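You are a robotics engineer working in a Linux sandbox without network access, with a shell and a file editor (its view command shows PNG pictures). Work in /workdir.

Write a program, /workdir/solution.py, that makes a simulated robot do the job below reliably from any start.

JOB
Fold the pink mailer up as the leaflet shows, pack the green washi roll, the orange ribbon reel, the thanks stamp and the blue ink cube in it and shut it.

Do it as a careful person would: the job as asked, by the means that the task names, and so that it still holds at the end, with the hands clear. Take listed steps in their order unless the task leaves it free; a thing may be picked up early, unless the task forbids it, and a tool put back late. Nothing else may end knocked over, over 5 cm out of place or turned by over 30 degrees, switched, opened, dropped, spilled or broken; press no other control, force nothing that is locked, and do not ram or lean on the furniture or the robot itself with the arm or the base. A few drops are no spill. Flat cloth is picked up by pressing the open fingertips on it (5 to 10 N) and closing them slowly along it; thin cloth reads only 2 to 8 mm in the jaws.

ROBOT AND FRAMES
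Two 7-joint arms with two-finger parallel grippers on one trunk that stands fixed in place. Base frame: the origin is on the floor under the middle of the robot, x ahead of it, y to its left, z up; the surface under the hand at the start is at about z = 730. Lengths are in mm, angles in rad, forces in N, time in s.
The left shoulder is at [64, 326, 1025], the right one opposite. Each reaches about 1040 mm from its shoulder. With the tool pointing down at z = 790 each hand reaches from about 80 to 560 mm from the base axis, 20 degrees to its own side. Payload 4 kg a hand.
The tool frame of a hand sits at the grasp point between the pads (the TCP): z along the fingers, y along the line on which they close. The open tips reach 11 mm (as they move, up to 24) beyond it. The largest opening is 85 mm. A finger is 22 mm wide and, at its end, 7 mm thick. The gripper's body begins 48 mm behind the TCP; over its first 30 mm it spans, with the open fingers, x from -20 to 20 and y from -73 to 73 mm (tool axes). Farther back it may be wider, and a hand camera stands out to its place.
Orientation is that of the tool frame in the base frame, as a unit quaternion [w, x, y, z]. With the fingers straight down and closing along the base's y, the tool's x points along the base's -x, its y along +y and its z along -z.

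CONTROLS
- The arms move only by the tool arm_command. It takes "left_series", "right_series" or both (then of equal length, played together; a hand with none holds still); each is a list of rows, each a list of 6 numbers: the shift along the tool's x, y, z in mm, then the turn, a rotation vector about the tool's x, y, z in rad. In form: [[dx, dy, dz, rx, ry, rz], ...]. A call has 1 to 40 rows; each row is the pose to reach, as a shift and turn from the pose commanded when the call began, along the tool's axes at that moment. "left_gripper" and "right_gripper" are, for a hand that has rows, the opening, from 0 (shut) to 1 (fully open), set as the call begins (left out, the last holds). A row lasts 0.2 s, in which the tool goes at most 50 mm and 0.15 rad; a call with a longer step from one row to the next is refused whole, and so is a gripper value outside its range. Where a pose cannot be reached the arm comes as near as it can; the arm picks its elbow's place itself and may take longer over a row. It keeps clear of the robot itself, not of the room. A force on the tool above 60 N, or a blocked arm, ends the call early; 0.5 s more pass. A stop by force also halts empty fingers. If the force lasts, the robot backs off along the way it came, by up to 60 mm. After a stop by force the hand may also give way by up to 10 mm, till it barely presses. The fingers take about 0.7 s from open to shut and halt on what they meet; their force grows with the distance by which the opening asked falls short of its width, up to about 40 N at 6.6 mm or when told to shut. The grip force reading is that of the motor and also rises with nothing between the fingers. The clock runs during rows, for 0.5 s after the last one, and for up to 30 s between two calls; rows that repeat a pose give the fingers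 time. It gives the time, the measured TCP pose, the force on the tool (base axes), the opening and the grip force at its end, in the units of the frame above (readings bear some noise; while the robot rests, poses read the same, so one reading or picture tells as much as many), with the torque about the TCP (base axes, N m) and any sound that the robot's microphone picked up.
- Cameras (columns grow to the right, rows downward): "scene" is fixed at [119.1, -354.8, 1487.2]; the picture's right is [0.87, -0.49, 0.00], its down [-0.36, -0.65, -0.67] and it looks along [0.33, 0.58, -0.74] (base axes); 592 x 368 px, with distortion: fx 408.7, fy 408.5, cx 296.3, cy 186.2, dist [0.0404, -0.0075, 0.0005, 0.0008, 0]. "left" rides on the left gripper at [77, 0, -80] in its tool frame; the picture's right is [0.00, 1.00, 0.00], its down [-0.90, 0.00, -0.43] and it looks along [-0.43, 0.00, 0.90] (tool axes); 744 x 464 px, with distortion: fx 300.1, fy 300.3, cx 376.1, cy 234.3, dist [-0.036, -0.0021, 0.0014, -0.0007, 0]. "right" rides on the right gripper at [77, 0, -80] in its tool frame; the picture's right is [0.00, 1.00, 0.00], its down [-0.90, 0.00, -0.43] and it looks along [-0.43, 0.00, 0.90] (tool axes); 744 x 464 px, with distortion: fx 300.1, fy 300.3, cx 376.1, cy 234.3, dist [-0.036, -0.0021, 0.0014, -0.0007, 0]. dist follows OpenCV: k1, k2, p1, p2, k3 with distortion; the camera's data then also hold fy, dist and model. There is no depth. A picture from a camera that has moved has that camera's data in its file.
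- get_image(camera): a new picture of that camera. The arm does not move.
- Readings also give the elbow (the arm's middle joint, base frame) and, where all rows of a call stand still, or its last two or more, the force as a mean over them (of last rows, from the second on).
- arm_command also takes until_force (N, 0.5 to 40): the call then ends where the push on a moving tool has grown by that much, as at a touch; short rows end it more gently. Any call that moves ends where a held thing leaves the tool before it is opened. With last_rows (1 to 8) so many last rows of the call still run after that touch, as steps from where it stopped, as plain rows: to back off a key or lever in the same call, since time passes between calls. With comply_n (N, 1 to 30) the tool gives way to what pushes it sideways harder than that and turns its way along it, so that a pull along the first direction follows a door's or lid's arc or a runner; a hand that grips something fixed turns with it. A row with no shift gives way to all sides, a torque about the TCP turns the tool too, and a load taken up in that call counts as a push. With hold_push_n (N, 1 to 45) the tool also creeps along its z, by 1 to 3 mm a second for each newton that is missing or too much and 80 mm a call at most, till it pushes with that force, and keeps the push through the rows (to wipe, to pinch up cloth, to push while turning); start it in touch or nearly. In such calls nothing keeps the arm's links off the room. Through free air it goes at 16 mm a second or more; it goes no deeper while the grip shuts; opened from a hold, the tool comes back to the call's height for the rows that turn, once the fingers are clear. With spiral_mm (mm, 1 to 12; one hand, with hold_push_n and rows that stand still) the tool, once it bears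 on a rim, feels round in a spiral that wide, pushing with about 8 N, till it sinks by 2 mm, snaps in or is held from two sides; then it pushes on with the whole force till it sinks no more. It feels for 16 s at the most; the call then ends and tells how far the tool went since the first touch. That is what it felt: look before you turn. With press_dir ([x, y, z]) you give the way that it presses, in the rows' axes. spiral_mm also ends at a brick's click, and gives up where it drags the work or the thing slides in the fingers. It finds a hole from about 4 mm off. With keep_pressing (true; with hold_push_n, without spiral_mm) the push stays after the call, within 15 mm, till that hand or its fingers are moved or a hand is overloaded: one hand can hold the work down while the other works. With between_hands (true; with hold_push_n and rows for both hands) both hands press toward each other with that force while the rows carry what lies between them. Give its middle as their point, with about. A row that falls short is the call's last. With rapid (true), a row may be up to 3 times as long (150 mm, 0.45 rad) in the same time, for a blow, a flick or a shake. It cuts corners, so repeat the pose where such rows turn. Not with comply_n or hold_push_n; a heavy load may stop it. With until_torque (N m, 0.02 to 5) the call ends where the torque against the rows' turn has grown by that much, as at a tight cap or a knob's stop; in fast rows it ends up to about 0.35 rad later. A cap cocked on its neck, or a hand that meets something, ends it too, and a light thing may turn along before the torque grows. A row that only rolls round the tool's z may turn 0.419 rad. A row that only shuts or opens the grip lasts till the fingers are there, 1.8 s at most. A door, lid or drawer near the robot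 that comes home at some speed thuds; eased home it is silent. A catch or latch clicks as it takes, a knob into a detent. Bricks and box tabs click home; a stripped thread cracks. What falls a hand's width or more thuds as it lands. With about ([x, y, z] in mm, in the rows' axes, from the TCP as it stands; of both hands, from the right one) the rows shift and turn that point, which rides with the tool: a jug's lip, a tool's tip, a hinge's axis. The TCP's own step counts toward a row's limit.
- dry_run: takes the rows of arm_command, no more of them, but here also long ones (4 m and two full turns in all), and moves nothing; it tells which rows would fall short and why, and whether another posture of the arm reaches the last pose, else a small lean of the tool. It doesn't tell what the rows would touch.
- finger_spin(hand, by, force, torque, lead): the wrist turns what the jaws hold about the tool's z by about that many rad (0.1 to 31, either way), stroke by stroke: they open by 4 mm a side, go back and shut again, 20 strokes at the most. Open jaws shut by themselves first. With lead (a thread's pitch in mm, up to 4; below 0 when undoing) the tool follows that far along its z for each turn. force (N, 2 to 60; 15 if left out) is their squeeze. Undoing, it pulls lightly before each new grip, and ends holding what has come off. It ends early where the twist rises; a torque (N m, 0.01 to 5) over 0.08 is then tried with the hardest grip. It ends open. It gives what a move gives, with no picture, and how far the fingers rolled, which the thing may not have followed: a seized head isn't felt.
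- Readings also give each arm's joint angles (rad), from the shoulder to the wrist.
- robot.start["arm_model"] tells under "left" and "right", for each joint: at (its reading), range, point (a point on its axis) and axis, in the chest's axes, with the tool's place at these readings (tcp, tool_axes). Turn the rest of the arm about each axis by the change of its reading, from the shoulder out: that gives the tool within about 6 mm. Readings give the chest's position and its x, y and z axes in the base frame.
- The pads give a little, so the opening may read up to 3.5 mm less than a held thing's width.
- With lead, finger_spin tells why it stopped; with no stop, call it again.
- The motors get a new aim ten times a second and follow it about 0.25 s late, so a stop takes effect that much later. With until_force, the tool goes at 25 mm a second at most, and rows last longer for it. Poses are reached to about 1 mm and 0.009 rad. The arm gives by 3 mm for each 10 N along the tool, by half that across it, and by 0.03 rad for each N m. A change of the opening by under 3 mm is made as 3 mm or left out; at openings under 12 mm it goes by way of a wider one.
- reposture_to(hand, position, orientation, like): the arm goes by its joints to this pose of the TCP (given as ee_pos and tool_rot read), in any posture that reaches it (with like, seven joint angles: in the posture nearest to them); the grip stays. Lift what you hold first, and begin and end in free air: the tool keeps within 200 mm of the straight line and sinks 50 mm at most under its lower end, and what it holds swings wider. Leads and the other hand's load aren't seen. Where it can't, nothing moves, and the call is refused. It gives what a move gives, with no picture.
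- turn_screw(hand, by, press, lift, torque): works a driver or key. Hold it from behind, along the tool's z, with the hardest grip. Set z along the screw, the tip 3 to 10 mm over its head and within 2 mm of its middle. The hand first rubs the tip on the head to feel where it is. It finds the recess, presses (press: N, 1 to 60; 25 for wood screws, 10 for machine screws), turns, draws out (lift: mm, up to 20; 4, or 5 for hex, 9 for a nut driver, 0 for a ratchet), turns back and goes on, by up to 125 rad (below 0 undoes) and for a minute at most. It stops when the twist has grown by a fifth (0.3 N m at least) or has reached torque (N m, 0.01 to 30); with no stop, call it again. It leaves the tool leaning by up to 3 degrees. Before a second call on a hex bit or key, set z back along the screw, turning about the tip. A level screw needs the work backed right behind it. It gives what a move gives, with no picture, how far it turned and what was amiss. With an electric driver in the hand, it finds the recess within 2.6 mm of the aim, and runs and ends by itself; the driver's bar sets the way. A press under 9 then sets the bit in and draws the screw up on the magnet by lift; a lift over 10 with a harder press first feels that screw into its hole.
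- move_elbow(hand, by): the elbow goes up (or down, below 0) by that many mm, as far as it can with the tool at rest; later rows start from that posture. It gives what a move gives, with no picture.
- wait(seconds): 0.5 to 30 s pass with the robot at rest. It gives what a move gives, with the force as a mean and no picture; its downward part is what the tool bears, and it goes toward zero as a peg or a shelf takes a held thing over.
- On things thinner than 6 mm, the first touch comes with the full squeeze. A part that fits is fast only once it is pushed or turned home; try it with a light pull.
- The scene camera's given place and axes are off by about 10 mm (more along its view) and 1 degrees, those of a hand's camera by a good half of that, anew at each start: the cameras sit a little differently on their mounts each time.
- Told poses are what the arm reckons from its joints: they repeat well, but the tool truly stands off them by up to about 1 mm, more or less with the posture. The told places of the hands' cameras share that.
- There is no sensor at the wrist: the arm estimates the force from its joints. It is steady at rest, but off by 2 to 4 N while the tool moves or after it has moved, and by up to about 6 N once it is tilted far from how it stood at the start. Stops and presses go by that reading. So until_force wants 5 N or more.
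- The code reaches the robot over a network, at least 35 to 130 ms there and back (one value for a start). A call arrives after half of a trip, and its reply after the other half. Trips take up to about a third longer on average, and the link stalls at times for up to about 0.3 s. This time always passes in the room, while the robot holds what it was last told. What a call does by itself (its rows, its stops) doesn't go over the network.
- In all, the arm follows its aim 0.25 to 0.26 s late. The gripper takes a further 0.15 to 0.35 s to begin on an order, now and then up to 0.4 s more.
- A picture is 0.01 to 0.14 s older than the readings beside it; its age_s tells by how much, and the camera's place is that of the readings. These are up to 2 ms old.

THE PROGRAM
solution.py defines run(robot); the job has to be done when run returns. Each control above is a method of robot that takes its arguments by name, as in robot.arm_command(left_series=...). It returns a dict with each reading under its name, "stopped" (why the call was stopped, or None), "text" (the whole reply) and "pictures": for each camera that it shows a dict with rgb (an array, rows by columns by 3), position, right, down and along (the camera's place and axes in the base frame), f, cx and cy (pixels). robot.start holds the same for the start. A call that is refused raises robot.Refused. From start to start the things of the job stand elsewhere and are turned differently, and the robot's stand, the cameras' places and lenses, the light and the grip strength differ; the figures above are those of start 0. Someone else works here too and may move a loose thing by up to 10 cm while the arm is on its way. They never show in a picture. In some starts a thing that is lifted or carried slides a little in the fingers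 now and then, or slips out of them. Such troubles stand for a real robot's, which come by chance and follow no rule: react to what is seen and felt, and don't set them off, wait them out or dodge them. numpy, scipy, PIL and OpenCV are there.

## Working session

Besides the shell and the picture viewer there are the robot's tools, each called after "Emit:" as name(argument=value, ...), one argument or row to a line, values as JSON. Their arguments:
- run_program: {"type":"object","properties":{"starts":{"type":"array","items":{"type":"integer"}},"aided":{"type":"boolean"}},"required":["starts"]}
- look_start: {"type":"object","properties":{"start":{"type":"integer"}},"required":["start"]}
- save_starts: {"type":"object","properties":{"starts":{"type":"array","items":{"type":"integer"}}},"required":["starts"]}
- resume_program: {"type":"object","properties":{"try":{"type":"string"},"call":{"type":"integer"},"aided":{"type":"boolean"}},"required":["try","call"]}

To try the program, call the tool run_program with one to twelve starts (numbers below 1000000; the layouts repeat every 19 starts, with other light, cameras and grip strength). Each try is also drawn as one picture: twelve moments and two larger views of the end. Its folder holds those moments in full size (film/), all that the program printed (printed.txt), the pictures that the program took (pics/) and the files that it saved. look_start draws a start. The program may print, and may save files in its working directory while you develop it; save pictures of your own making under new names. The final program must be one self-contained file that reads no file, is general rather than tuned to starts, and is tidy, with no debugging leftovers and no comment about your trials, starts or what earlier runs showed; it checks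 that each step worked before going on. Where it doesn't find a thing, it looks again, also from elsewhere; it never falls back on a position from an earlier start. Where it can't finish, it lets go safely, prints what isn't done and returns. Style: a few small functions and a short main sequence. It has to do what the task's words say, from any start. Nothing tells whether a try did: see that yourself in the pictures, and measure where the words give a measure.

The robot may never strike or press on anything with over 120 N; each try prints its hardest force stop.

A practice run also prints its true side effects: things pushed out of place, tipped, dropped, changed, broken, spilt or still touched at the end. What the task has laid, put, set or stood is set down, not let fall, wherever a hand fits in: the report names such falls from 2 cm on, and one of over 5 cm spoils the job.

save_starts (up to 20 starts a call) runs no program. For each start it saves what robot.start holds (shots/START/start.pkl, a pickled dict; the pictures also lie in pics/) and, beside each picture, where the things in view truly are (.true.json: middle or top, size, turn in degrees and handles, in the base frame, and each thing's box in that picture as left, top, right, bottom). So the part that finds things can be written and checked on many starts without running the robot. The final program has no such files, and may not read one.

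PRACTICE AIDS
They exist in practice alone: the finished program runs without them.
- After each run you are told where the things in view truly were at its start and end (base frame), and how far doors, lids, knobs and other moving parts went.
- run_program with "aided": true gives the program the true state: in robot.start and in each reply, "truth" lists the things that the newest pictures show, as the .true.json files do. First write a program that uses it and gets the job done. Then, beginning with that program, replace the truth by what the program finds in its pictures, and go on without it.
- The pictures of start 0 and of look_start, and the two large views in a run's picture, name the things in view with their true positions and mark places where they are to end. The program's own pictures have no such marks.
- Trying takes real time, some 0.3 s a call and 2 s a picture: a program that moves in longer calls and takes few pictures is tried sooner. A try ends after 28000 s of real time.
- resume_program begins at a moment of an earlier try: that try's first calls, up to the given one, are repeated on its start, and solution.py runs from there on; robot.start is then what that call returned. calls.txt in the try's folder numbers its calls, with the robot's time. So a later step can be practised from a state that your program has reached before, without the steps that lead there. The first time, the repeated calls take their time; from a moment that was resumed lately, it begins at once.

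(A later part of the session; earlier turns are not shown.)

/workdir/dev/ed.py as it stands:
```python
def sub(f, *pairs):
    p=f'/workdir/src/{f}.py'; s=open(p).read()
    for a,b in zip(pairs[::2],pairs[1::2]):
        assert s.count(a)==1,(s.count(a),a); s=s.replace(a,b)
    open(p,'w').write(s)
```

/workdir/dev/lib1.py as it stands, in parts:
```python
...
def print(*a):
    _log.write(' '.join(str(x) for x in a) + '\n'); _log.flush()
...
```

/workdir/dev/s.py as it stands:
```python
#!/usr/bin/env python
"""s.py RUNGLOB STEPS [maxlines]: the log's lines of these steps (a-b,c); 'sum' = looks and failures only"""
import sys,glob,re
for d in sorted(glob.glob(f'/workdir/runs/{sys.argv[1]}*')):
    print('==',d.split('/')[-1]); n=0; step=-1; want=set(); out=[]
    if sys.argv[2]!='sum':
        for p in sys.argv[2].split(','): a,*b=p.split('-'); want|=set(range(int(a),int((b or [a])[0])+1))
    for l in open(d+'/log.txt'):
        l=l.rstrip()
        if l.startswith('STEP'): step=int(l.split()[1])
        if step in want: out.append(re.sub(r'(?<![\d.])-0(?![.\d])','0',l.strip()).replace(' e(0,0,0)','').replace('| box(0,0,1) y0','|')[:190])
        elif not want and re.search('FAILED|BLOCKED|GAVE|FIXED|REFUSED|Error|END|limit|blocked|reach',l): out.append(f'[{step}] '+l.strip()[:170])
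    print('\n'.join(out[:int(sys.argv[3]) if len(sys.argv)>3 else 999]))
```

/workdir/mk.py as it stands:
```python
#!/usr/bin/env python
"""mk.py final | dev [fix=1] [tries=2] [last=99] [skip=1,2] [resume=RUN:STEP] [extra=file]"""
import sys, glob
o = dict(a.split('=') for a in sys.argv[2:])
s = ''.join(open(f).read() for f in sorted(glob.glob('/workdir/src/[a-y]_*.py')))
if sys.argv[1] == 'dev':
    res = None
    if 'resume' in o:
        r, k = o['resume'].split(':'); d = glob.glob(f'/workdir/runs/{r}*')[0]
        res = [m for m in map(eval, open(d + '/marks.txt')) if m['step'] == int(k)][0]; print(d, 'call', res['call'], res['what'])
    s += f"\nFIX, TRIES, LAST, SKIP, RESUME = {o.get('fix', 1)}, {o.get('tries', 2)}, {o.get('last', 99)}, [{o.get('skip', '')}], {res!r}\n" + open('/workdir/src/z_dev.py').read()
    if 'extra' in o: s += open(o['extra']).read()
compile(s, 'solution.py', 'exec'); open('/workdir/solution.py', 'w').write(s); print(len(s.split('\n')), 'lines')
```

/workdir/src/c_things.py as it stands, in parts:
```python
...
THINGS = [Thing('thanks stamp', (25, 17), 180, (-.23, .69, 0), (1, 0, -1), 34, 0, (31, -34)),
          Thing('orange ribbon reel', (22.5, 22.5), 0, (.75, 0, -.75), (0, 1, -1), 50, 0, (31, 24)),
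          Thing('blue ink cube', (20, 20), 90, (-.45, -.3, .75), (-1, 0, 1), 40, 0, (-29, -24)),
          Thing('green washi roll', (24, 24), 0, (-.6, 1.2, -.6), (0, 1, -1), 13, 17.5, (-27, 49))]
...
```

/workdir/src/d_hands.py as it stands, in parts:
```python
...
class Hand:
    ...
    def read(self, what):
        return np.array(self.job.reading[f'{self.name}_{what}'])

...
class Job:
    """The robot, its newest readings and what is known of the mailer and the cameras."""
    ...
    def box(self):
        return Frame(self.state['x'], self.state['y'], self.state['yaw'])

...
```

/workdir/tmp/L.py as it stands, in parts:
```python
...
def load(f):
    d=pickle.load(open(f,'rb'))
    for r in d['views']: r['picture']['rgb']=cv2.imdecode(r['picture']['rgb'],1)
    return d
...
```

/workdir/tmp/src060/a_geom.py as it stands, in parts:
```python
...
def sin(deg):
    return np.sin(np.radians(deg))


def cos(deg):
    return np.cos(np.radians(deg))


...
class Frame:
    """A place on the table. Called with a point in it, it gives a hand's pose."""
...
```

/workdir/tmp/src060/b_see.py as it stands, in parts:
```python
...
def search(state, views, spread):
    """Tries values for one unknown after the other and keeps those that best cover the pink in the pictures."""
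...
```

```bash
cd /workdir && python dev/s.py 064_start323 3 20 | cut -c1-170; python dev/s.py 064_start222 1,3 34 | cut -c1-170; ls runs/064_start322/film
```

```text
== 064_start323
STEP 3 lift the back wall try 1 t=57 real=118
32 t59 l(-2,-11,106;30) e(-2,0,-4) F(-2,0,0) | box(-2,1,1) y0
33 t60 l(66,11,190;0) F(-1,-1,1) | box(-2,1,1) y0
34 t62 r(-80,-45,20;118) e(1,0,0) F(0,-1,-3) w61 | box(-2,1,1) y0
35 t64 r(-80,-44,21;118) e(1,1,1) F(0,-1,1) w3 | box(-16,1,2) y1 F=90
36 t67 r(-110,66,21;90) e(1,0,0) F(0,1,0) w3 | box(-32,76,2) y-28
37 t68 r(-63,-45,21;90) e(1,0,0) F(0,1,0) w3 | box(1,1,2) y0
38 t69 l(116,-10,131;0) e(0,0,1) F(-1,-1,0) | box(1,1,2) y0
39 t71 l(115,-10,9;0) e(-1,0,-1) F(0,0,1) | box(1,1,2) y0
40 t72 l(116,-10,7;0) e(0,0,-3) F(-9,-2,29) | box(1,1,2) y0
41 t76 r(-24,-46,109;87) e(1,-1,0) F(1,-3,-3) H(-6,-2,27) w3 | box(20,1,46) y0 t43 F=57 B=42
42 t78 l(117,197,200;30) e(-3,-3,0) F(-2,-1,1) | box(20,1,46) y0 t42
43 t80 r(-6,-45,21;90) e(1,0,0) F(-1,0,1) w3 | box(59,2,2) y0 F=90 B=27
44 t82 r(-6,-45,20;90) e(1,0,0) F(1,-1,-2) w60 | box(64,1,2) y2 F=64
45 t83 r(-6,-45,110;90) e(1,0,0) F(0,-2,-3) w60 | box(64,1,2) y2
LOOK 47 n=[230, 127] at(417.4,306.0,1.9) B=28 F=65 err(1.4,-0.0,-0.1)
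== 064_start222
STEP 1 lift the front wall try 1 t=33 real=53
15 t35 l(8,-10,130;1) F(0,0,1) | box(-1,-1,1) y0
16 t37 l(8,-10,10;1) F(0,-1,1) | box(-1,-1,1) y0
17 t39 l(8,-9,7;1) e(0,1,-3) F(-6,0,28) | box(-1,-1,1) y0
18 t40 l(8,-10,7;0) e(4,0,9) F(7,0,27) | box(-1,-1,1) y0
LOOK 20 n=[81, 66] at(392.0,138.4,-29.1)  err(1.0,0.4,-0.1)
21 t42 r(-142,-30,110;61) F(-2,0,-2) H(7,0,28) | box(-1,-1,1) y0
22 t44 r(-132,-30,4;61) e(-7,0,5) F(-10,-1,7) H(7,1,28) | box(-1,-1,1) y0
23 t46 r(-131,-30,4;61) e(-6,0,5) F(-19,-1,6) H(7,0,27) | box(-1,-1,1) y0
24 t51 r(-90,-33,59;61) e(15,-3,4) F(-13,-7,12) H(9,-1,29) | box(4,-1,1) y1 F=63
25 t52 r(-151,-30,82;61) e(3,0,-3) F(-1,1,-1) H(9,-1,30) | box(4,-1,1) y1 F=28
LOOK 27 n=[68, 41] at(396.0,136.0,-27.5) F=29 err(1.0,-0.0,0.5)
STEP 3 lift the back wall try 1 t=59 real=116
32 t61 l(-2,-11,106;1) e(-1,-1,-4) F(-2,-2,1) | box(-5,0,1) y0
33 t63 l(-9,175,190;0) e(1,0,0) F(0,1,2) | box(-5,0,1) y0
34 t65 r(-79,-45,20;63) F(0,-1,-2) w60 | box(-5,0,1) y0
35 t67 r(-79,-45,21;63) e(0,0,1) F(-1,-1,0) w3 | box(-17,2,2) y0 F=90
36 t71 r(-156,60,21;90) e(-1,0,1) F(-3,1,0) w3 | box(-122,130,2) y27
37 t72 r(-65,-44,21;90) e(-1,1,1) F(-2,1,0) w3 | box(-2,2,2) y0
38 t73 l(117,-11,131;0) e(1,-1,1) F(-1,2,1) | box(-2,2,2) y0
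39 t75 l(116,-10,10;0) F(0,0,1) | box(-2,2,2) y0
40 t77 l(116,-9,7;0) e(0,1,-3) F(-6,0,28) | box(-2,2,2) y0
41 t80 r(-26,-46,109;88) e(-1,-1,-1) F(-3,-1,-2) H(-3,-1,28) w3 | box(16,1,46) y1 t43 F=57 B=42
42 t83 l(117,200,199;30) e(-3,0,-1) F(-1,-1,2) | box(18,2,46) y1 t42
43 t85 r(-4,-44,21;90) e(0,1,1) F(-3,1,2) w3 | box(58,3,2) y1 F=90 B=30
44 t87 r(-4,-45,20;90) F(-1,1,-2) w60 | box(64,1,2) y2 F=64
45 t88 r(-4,-45,110;90) F(-1,0,-2) w60 | box(64,1,2) y2
LOOK 47 n=[193, 117] at(415.5,307.8,2.4) B=31 F=65 err(1.5,1.8,0.4)
00_0s.png
01_17s.png
02_40s.png
03_52s.png
04_71s.png
05_82s.png
06_102s.png
07_117s.png
08_138s.png
09_156s.png
10_185s.png
11_199s.png
```

View /workdir/runs/064_start322/film.png

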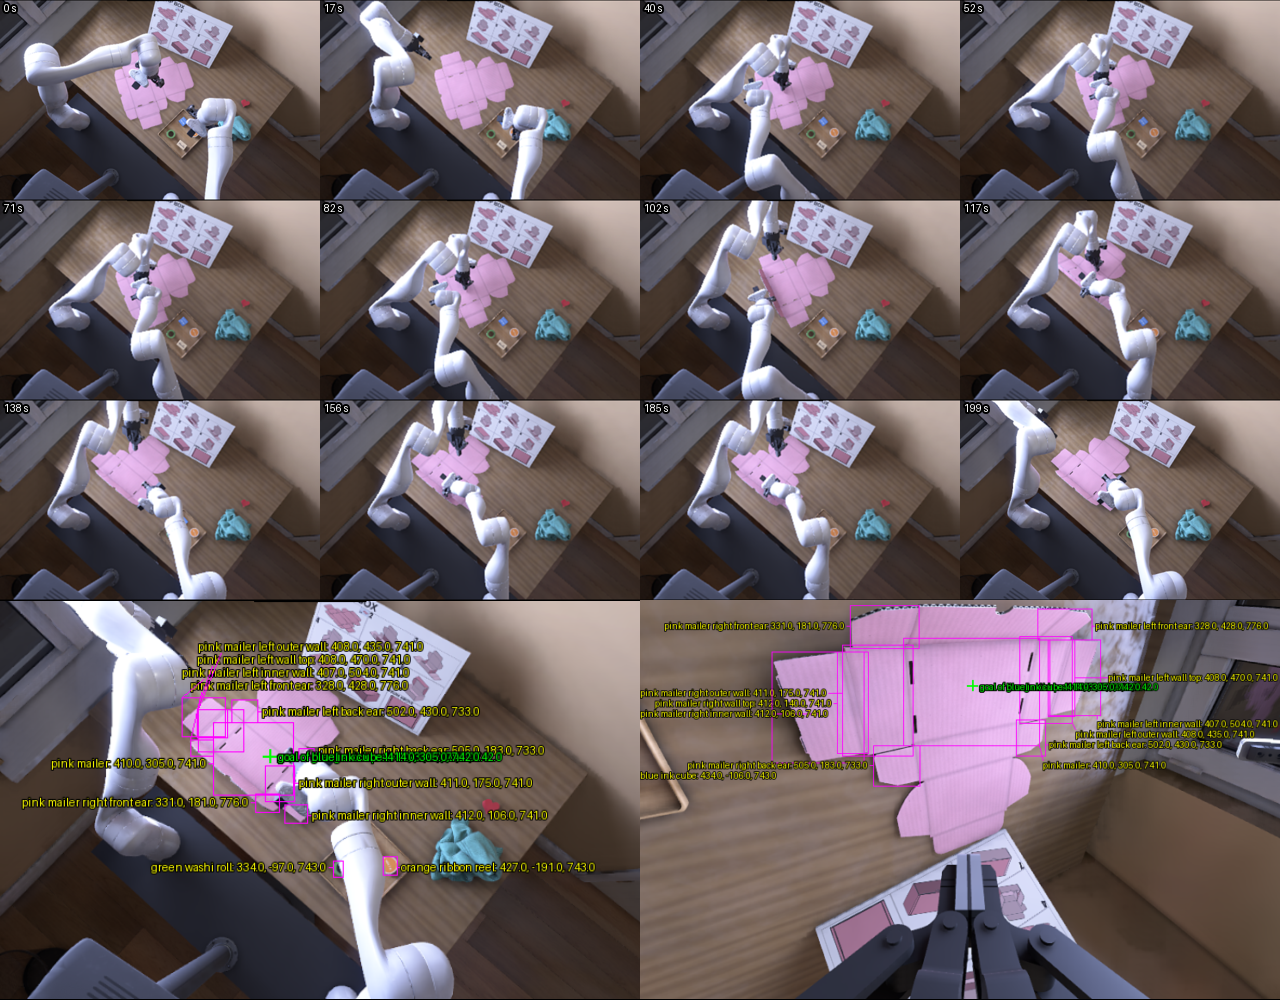

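```bash
cd /workdir && python - <<'E'
import json,glob,collections
L=collections.defaultdict(dict)
for d in glob.glob('shots/*'):
    try: n=int(d.split('/')[-1])
    except: continue
    for f in glob.glob(d+'/**/*.true.json',recursive=True):
        j=json.load(open(f)); j=j if isinstance(j,list) else j.get('things',j)
        for t in j:
            if t['name'].startswith('pink mailer ') : continue
            L[n%19].setdefault(t['name'],t)
for k in sorted(L):
    m=L[k].get('pink mailer'); l=L[k].get('box leaflet')
    print(k, m and (m['centre'][:2], m['yaw']+90), l and {a:l[a] for a in ('centre','size','yaw','tilt') if a in l}, [ (n,t['centre'][:2]) for n,t in L[k].items() if n not in ('pink mailer','box leaflet','green washi roll','orange ribbon reel','thanks stamp','blue ink cube','bamboo tray','teal t-shirt')])
E
```

```text
0 ([412.0, 252.0], 27.0) None []
1 ([462.0, 262.0], 2.0) None []
2 ([407.0, 174.0], -18.0) None []
3 ([415.0, 193.0], 15.0) None []
4 ([439.0, 280.0], -12.0) None []
5 ([460.0, 176.0], -8.0) None []
6 ([405.0, 230.0], 6.0) {'centre': [806.0, 322.0, 863.0], 'size': [420.0, 193.0, 265.0], 'yaw': -73.0, 'tilt': 0} []
7 ([380.0, 278.0], 11.0) None []
8 ([396.0, 229.0], -15.0) None [('wooden heart', [749.0, -310.0])]
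9 ([407.0, 60.0], -19.0) None []
10 ([436.0, 158.0], -19.0) None []
11 ([369.0, 222.0], -6.0) None [('wooden heart', [749.0, -310.0])]
12 ([400.0, 142.0], 32.0) {'centre': [815.0, 101.0, 863.0], 'size': [420.0, 193.0, 265.0], 'yaw': -93.0, 'tilt': 0} [('wooden heart', [749.0, -360.0])]
13 ([391.0, 138.0], -29.0) {'centre': [812.0, 93.0, 863.0], 'size': [420.0, 193.0, 265.0], 'yaw': -90.0, 'tilt': 0} []
14 ([355.0, 267.0], 9.0) {'centre': [855.0, 166.0, 863.0], 'size': [420.0, 193.0, 265.0], 'yaw': -85.0, 'tilt': 0} []
15 ([390.0, 147.0], -15.0) {'centre': [817.0, 114.0, 863.0], 'size': [420.0, 193.0, 265.0], 'yaw': -108.0, 'tilt': 0} []
16 ([354.0, 119.0], -7.0) {'centre': [820.0, 50.0, 863.0], 'size': [420.0, 193.0, 265.0], 'yaw': -78.0, 'tilt': 0} [('wooden heart', [749.0, -410.0])]
17 ([503.0, 195.0], -11.0) None []
18 ([418.0, 205.0], -31.0) None [('wooden heart', [749.0, -310.0])]
```

View /workdir/runs/064_start322/film/08_138s.png

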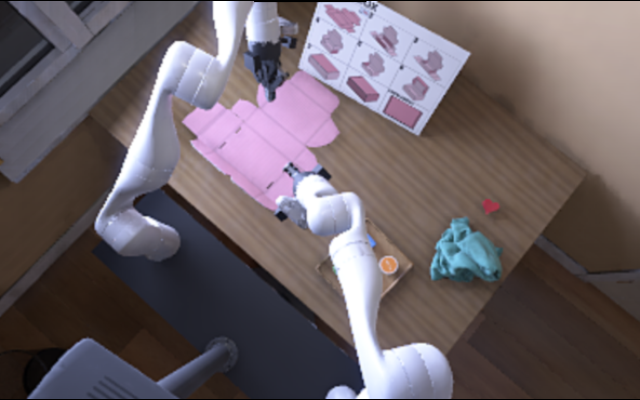

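```bash
cd /workdir && python - <<'E'
import pickle,glob,collections,re,numpy as np
L={}
for d in sorted(glob.glob('runs/0[4-6]*_start*')):
    n=int(d.split('start')[1]); fs=sorted(glob.glob(d+'/look_*.pkl'))
    if not fs or n%19 in L: continue
    for f in fs[:6]+fs[-1:]:
        t=pickle.load(open(f,'rb'))['things'].get('box leaflet')
        if t: L[n%19]=(d,t); break
for k in sorted(L):
    d,t=L[k]; c=np.array(t['centre'][:2]); a=np.radians(t['yaw']); w=np.array([np.cos(a),np.sin(a)]); nrm=np.array([-w[1],w[0]])
    print(k,d,c,t['yaw'],t['size'],'front corners',(c-96*nrm-210*w).round(),(c-96*nrm+210*w).round())
E
```

```text
0 runs/047_start0 [812. 271.] -95.0 [420.0, 193.0, 265.0] front corners [735. 489.] [698.  70.]
1 runs/060_start210 [904. 220.] -80.0 [420.0, 193.0, 265.0] front corners [773. 410.] [846.  -3.]
2 runs/052_start2 [854. 124.] -105.0 [420.0, 193.0, 265.0] front corners [816. 352.] [707. -54.]
3 runs/052_start3 [866. 175.] -102.0 [420.0, 193.0, 265.0] front corners [816. 400.] [728. -10.]
4 runs/048_start4 [864. 156.] -95.0 [420.0, 193.0, 265.0] front corners [787. 374.] [750. -45.]
6 runs/052_start6 [811. 324.] -74.0 [420.0, 193.0, 265.0] front corners [661. 499.] [777.  96.]
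7 runs/048_start7 [818. 123.] -95.0 [420.0, 193.0, 265.0] front corners [741. 341.] [704. -78.]
8 runs/052_start8 [812. 154.] -95.0 [420.0, 193.0, 265.0] front corners [735. 372.] [698. -47.]
10 runs/052_start10 [861. 171.] -93.0 [420.0, 193.0, 265.0] front corners [776. 386.] [754. -34.]
11 runs/060_start220 [809. 229.] -89.0 [420.0, 193.0, 265.0] front corners [709. 437.] [717.  17.]
12 runs/060_start221 [815. 101.] -93.0 [420.0, 193.0, 265.0] front corners [730. 316.] [ 708. -104.]
13 runs/060_start222 [812.  93.] -90.0 [420.0, 193.0, 265.0] front corners [716. 303.] [ 716. -117.]
14 runs/048_start14 [855. 166.] -85.0 [420.0, 193.0, 265.0] front corners [741. 367.] [778. -52.]
15 runs/060_start224 [817. 114.] -108.0 [420.0, 193.0, 265.0] front corners [791. 343.] [661. -56.]
16 runs/061_start301 [820.  50.] -78.0 [420.0, 193.0, 265.0] front corners [682. 235.] [ 770. -175.]
17 runs/060_start226 [914. 226.] -92.0 [420.0, 193.0, 265.0] front corners [825. 439.] [811.  19.]
18 runs/061_start303 [820. 209.] -75.0 [420.0, 193.0, 265.0] front corners [673. 387.] [782. -19.]
```

```bash
cd /workdir && python - <<'E'
import cv2,numpy as np
ims=[cv2.resize(cv2.imread(__import__('glob').glob(f'shots/{k}/**/*scene.png',recursive=True)[0]),(400,249)) for k in range(19)]
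for k,i in enumerate(ims): cv2.putText(i,str(k),(5,25),0,.9,(0,255,255),2)
ims.append(ims[0]*0)
cv2.imwrite('tmp/all.png',np.vstack([np.hstack(ims[r*4:r*4+4]) for r in range(5)]))
E
```

```text
(no output)
```

View /workdir/tmp/all.png

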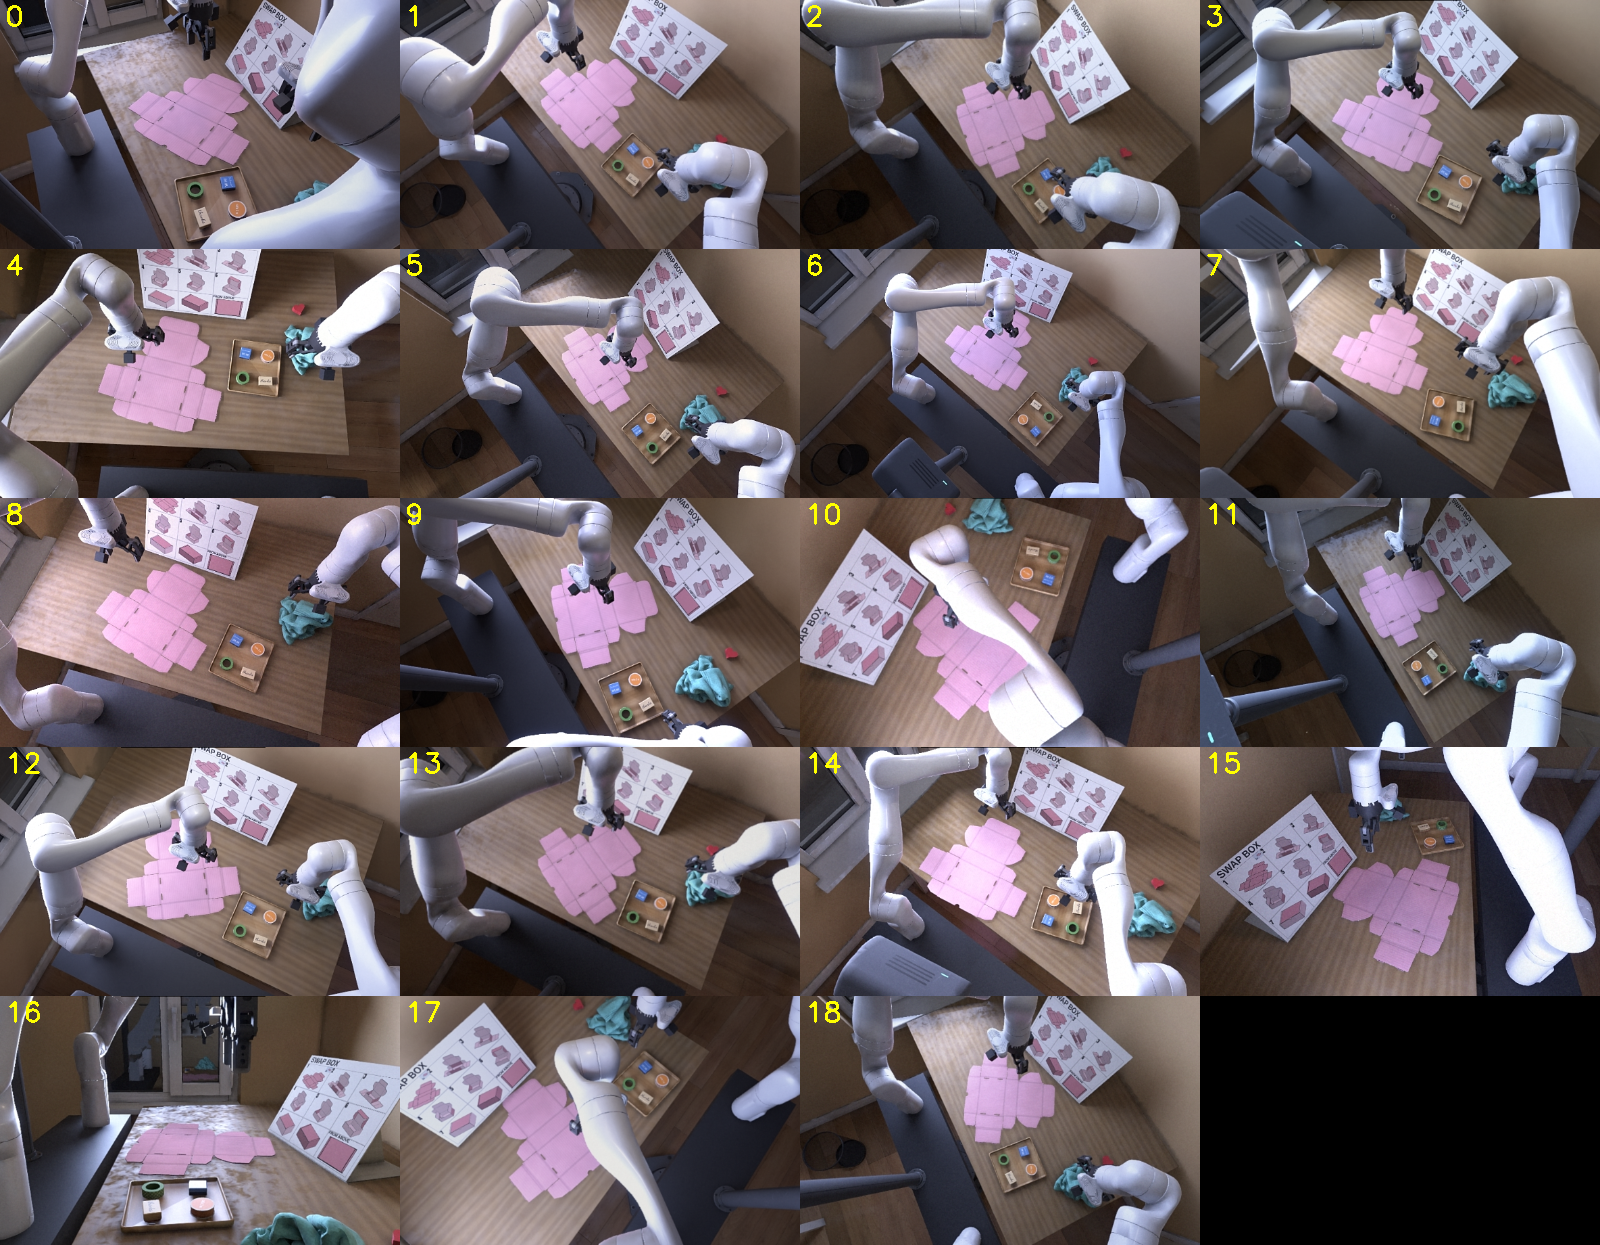

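```bash
cd /workdir && grep -H "passed its limit" runs/0[3-6]*/log.txt runs/0[3-6]*/printed.txt 2>/dev/null | grep -v BLOCKED | cut -c1-210 | tail -22; python - <<'E'
import glob,re
for f in sorted(glob.glob('runs/0[56]*/log.txt')):
    L=open(f).read().split('\n')
    for i,l in enumerate(L):
        if re.match(r'STEP [12] ',l):
            j=i+1
            while j<len(L) and not L[j].startswith('STEP'): j+=1
            R=[x for x in L[i:j] if re.match(r'  \d+ t\d+ r\(',x)]
            if len(R)>=4 and re.search(r'r\(-1[23]\d,',R[2]):
                g=lambda x,p:(re.search(p,x) or [0,'-'])[1]
                print(f[5:17],'push F',g(R[2],r' F\((.*?)\)'),'H',g(R[2],r'H\((.*?)\)'),'box',g(R[2],r'box\((.*?)\)'),'| arc H',g(R[3],r'H\((.*?)\)'),'box',g(R[3],r'box\((.*?\) y\S+)'),'F=',g(R[3],r'F=(\d+)'))
E
```

```text
runs/038_start0/log.txt:  TEXT ['stopped in row 2 (left hand): the force on the tool passed its limit at 62 N (the readings are from after the stop); the commanded pose is now the measured one']
runs/038_start0/log.txt:STOPPED stopped in row 2 (left hand): the force on the tool passed its limit at 62 N (the readings are from after the stop); the commanded pose is now the measured one
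runs/047_start9/log.txt:  143 t307 r(26,-73,62;180) e(4,22,52) F(0,2,4) w48 | box(18,52,16) y-16 t9 Rt=17  !! stopped in row 3 (right hand): the force on the tool passed its limit at 64 N (the readings are from
runs/052_start1/log.txt:  31 t64 r(-120,-46,29;94) e(-77,-1,-3) F(1,-1,0) | box(3,2,1) y1 F=5  !! stopped in row 13 (left hand): the force on the tool passed its limit at 60 N (the readings are from after the s
runs/052_start5/log.txt:  162 t312 r(21,-96,14;181) e(-1,18,45) F(-1,-3,4) w14 | box(-0,-2,1) y-1 Lo=18 Rt=91 Ri=89  !! stopped in row 3 (right hand): the force on the tool passed its limit at 63 N (the reading
runs/052_start8/log.txt:  158 t311 r(22,-96,13;182) e(-0,13,39) F(-4,-0,2) w9 | box(-0,-2,1) y0 LFe=85 LBe=83 Lo=17 Rt=82 Ri=98  !! heard: click, click !! stopped in row 3 (right hand): the force on the tool pa
runs/060_start222/log.txt:  24 t50 r(-122,-35,19;62) e(-17,-5,-37) F(-0,-1,0) | box(10,-1,1) y3  !! stopped in row 9 (left hand): the force on the tool passed its limit at 60 N (the readings are from after the 
runs/064_start326/log.txt:  31 t62 r(-121,-31,21;107) e(-16,-1,-34) F(2,-2,0) | box(8,1,1) y1  !! stopped in row 11 (left hand): the force on the tool passed its limit at 60 N (the readings are from after the s
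052_start0/l push F -17,-2,12 H - box 1,1,1 | arc H - box 8,0,1) y1 F= 58
052_start1/l push F -15,-2,10 H - box 3,1,1 | arc H - box 13,2,1) y1 F= -
052_start1/l push F -1,0,-0 H - box 3,2,1 | arc H - box 3,2,1) y1 F= -
052_start10/ push F -15,-1,8 H - box 4,1,1 | arc H - box 10,-0,1) y2 F= 60
052_start2/l push F -15,-0,10 H - box 2,1,1 | arc H - box 10,1,1) y3 F= 59
052_start3/l push F -16,-2,13 H - box 3,0,1 | arc H - box 12,-0,1) y0 F= 4
052_start3/l push F -17,-4,16 H - box 1,0,1 | arc H - box 1,0,1) y0 F= 69
052_start5/l push F -16,-3,10 H - box 3,1,1 | arc H - box 10,0,1) y1 F= 58
052_start6/l push F -17,-4,14 H - box 2,-0,1 | arc H - box 9,-1,1) y1 F= 57
052_start8/l push F -15,-1,9 H - box 4,1,1 | arc H - box 9,0,1) y1 F= 60
058_start1/l push F -19,-5,12 H 6,-3,27 box 0,1,1 | arc H 10,-2,27 box 3,1,1) y0 F= 69
060_start210 push F -19,-7,11 H 4,0,26 box 0,1,1 | arc H 7,2,27 box 8,2,1) y1 F= 65
060_start218 push F -19,-0,11 H 5,3,28 box 1,-1,1 | arc H 9,2,28 box 6,-2,1) y2 F= 61
060_start220 push F -19,-3,9 H 6,-1,28 box -0,1,1 | arc H 9,-1,28 box 3,0,1) y2 F= 64
060_start221 push F -20,-4,18 H 4,3,27 box -0,-1,1 | arc H 9,4,29 box 7,-2,1) y0 F= 61
060_start222 push F -20,0,6 H 5,-2,27 box -1,-1,1 | arc H - box 10,-1,1) y3 F= -
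060_start222 push F -19,1,6 H 3,-0,27 box 0,-0,1 | arc H 8,3,27 box 12,-0,1) y3 F= 6
060_start222 push F -20,1,5 H 7,1,28 box -0,-1,1 | arc H 7,3,29 box 2,-1,1) y1 F= 70
060_start224 push F -20,-1,8 H 6,1,28 box 0,-0,1 | arc H 10,1,27 box 6,-0,1) y1 F= 64
060_start225 push F -20,-1,11 H 5,1,28 box 0,1,1 | arc H 8,2,26 box 3,-0,1) y2 F= 61
060_start226 push F -19,-6,10 H 6,1,27 box 0,0,1 | arc H 9,0,27 box 2,-0,1) y1 F= 65
062_start315 push F 2,0,-1 H - box -71,92,1 | arc H - box -71,92,1) y-6 F= -
064_start222 push F -19,-1,6 H 7,0,27 box -1,-1,1 | arc H 9,-1,29 box 4,-1,1) y1 F= 63
064_start322 push F -19,2,4 H 7,-3,27 box -0,-0,1 | arc H 12,-0,28 box 8,-0,1) y3 F= -
064_start322 push F -18,0,6 H 5,1,28 box -1,0,1 | arc H 12,1,27 box 7,1,1) y2 F= -
064_start322 push F -18,-2,6 H 5,-3,27 box -1,0,1 | arc H 6,-0,26 box 4,1,1) y1 F= 67
064_start323 push F -20,-6,12 H 5,3,27 box -1,0,1 | arc H 5,5,28 box 5,-0,1) y1 F= 62
064_start325 push F -19,-1,8 H 6,-0,27 box -1,1,1 | arc H 8,2,28 box 6,1,1) y2 F= 65
064_start326 push F -19,-7,15 H 5,3,28 box 0,0,1 | arc H 8,4,29 box 11,1,1) y1 F= -
064_start326 push F -20,-5,15 H 9,4,28 box 1,0,1 | arc H - box 8,1,1) y1 F= -
064_start326 push F -20,-7,15 H 3,4,29 box 1,-1,1 | arc H 9,3,27 box 12,-0,1) y1 F= -
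064_start326 push F -20,-6,16 H 9,2,27 box 0,1,1 | arc H 9,3,25 box 6,0,1) y1 F= -
064_start327 push F -19,-3,10 H 5,-0,28 box 2,-0,1 | arc H 7,-0,28 box 7,1,1) y2 F= -
064_start327 push F -19,-2,10 H 7,-0,28 box 2,0,1 | arc H 7,-0,28 box 3,0,1) y0 F= 4
064_start327 push F -20,-4,11 H 7,-0,27 box 2,1,1 | arc H 7,-0,27 box 2,1,1) y0 F= 76
064_start328 push F -20,-3,10 H 4,2,28 box -0,1,1 | arc H 9,3,27 box 9,2,1) y2 F= -
064_start328 push F -19,-3,11 H 9,2,26 box 0,1,1 | arc H 10,2,27 box 5,1,1) y1 F= 64
064_start329 push F -19,-4,10 H 5,-0,28 box 1,1,1 | arc H 6,1,29 box 6,2,1) y1 F= 63
```

```bash
cd /workdir && python - <<'E'
import sys; sys.path.insert(0,'dev')
from ed import sub
sub('e_fold', """(hand.read('ft_force') @ ahead - 6) / 1.6 * ahead), step=3, still=2,
                hold_push_n=28,""", """(hand.read('ft_force') @ ahead - 10) / 1.6 * ahead), step=3, still=3,
                hold_push_n=42,""",
"place, final = Frame(max(box.origin[0] - 65, 350), 305), Frame(410, 305)", "place, final = Frame(max(job.found_at - 85, 350), 305), Frame(410, 305)",
"""    return min(agreeing) >= 25
""", """    job.found_at = job.state['x']
    return min(agreeing) >= 25
""")
sub('d_hands', "self.robot, self.reading, self.clicks, self.attempt, self.unpacked = robot, robot.start, 0, 0, list(THINGS)\n",
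 "self.robot, self.reading, self.clicks, self.attempt = robot, robot.start, 0, 0\n        self.found_at, self.unpacked = None, list(THINGS)\n")
E
cat >> src/z_dev.py <<'E'
_init = Job.__init__
def init(self, robot): _init(self, robot); self.found_at = 420
Job.__init__ = init
E
cat > tmp/lifts.py <<'E'
import glob,re,sys
for f in sorted(glob.glob(f'runs/{sys.argv[1]}*/log.txt')):
    L=open(f).read().split('\n')
    for i,l in enumerate(L):
        if re.match(r'STEP [12] ',l):
            j=i+1
            while j<len(L) and not L[j].startswith('STEP'): j+=1
            R=[x for x in L[i:j] if re.match(r'  \d+ t\d+ r\(',x)]
            if len(R)>=4 and re.search(r'r\(-1[23]\d,',R[2]):
                g=lambda x,p:(re.search(p,x) or [0,'-'])[1]
                print(f[5:17],'push F',g(R[2],r' F\((.*?)\)'),'H',g(R[2],r'H\((.*?)\)'),'box',g(R[2],r'box\((.*?)\)'),'| arc H',g(R[3],r'H\((.*?)\)'),'box',g(R[3],r'box\((.*?\) y\S+)'),'F=',g(R[3],r'F=(\d+)'), *[x[:60] for x in L[i:j] if x.startswith(('LOOK','BLOCK'))][-1:])
E
./mk.py dev fix=0 tries=2 last=1
```

```text
1215 lines
```

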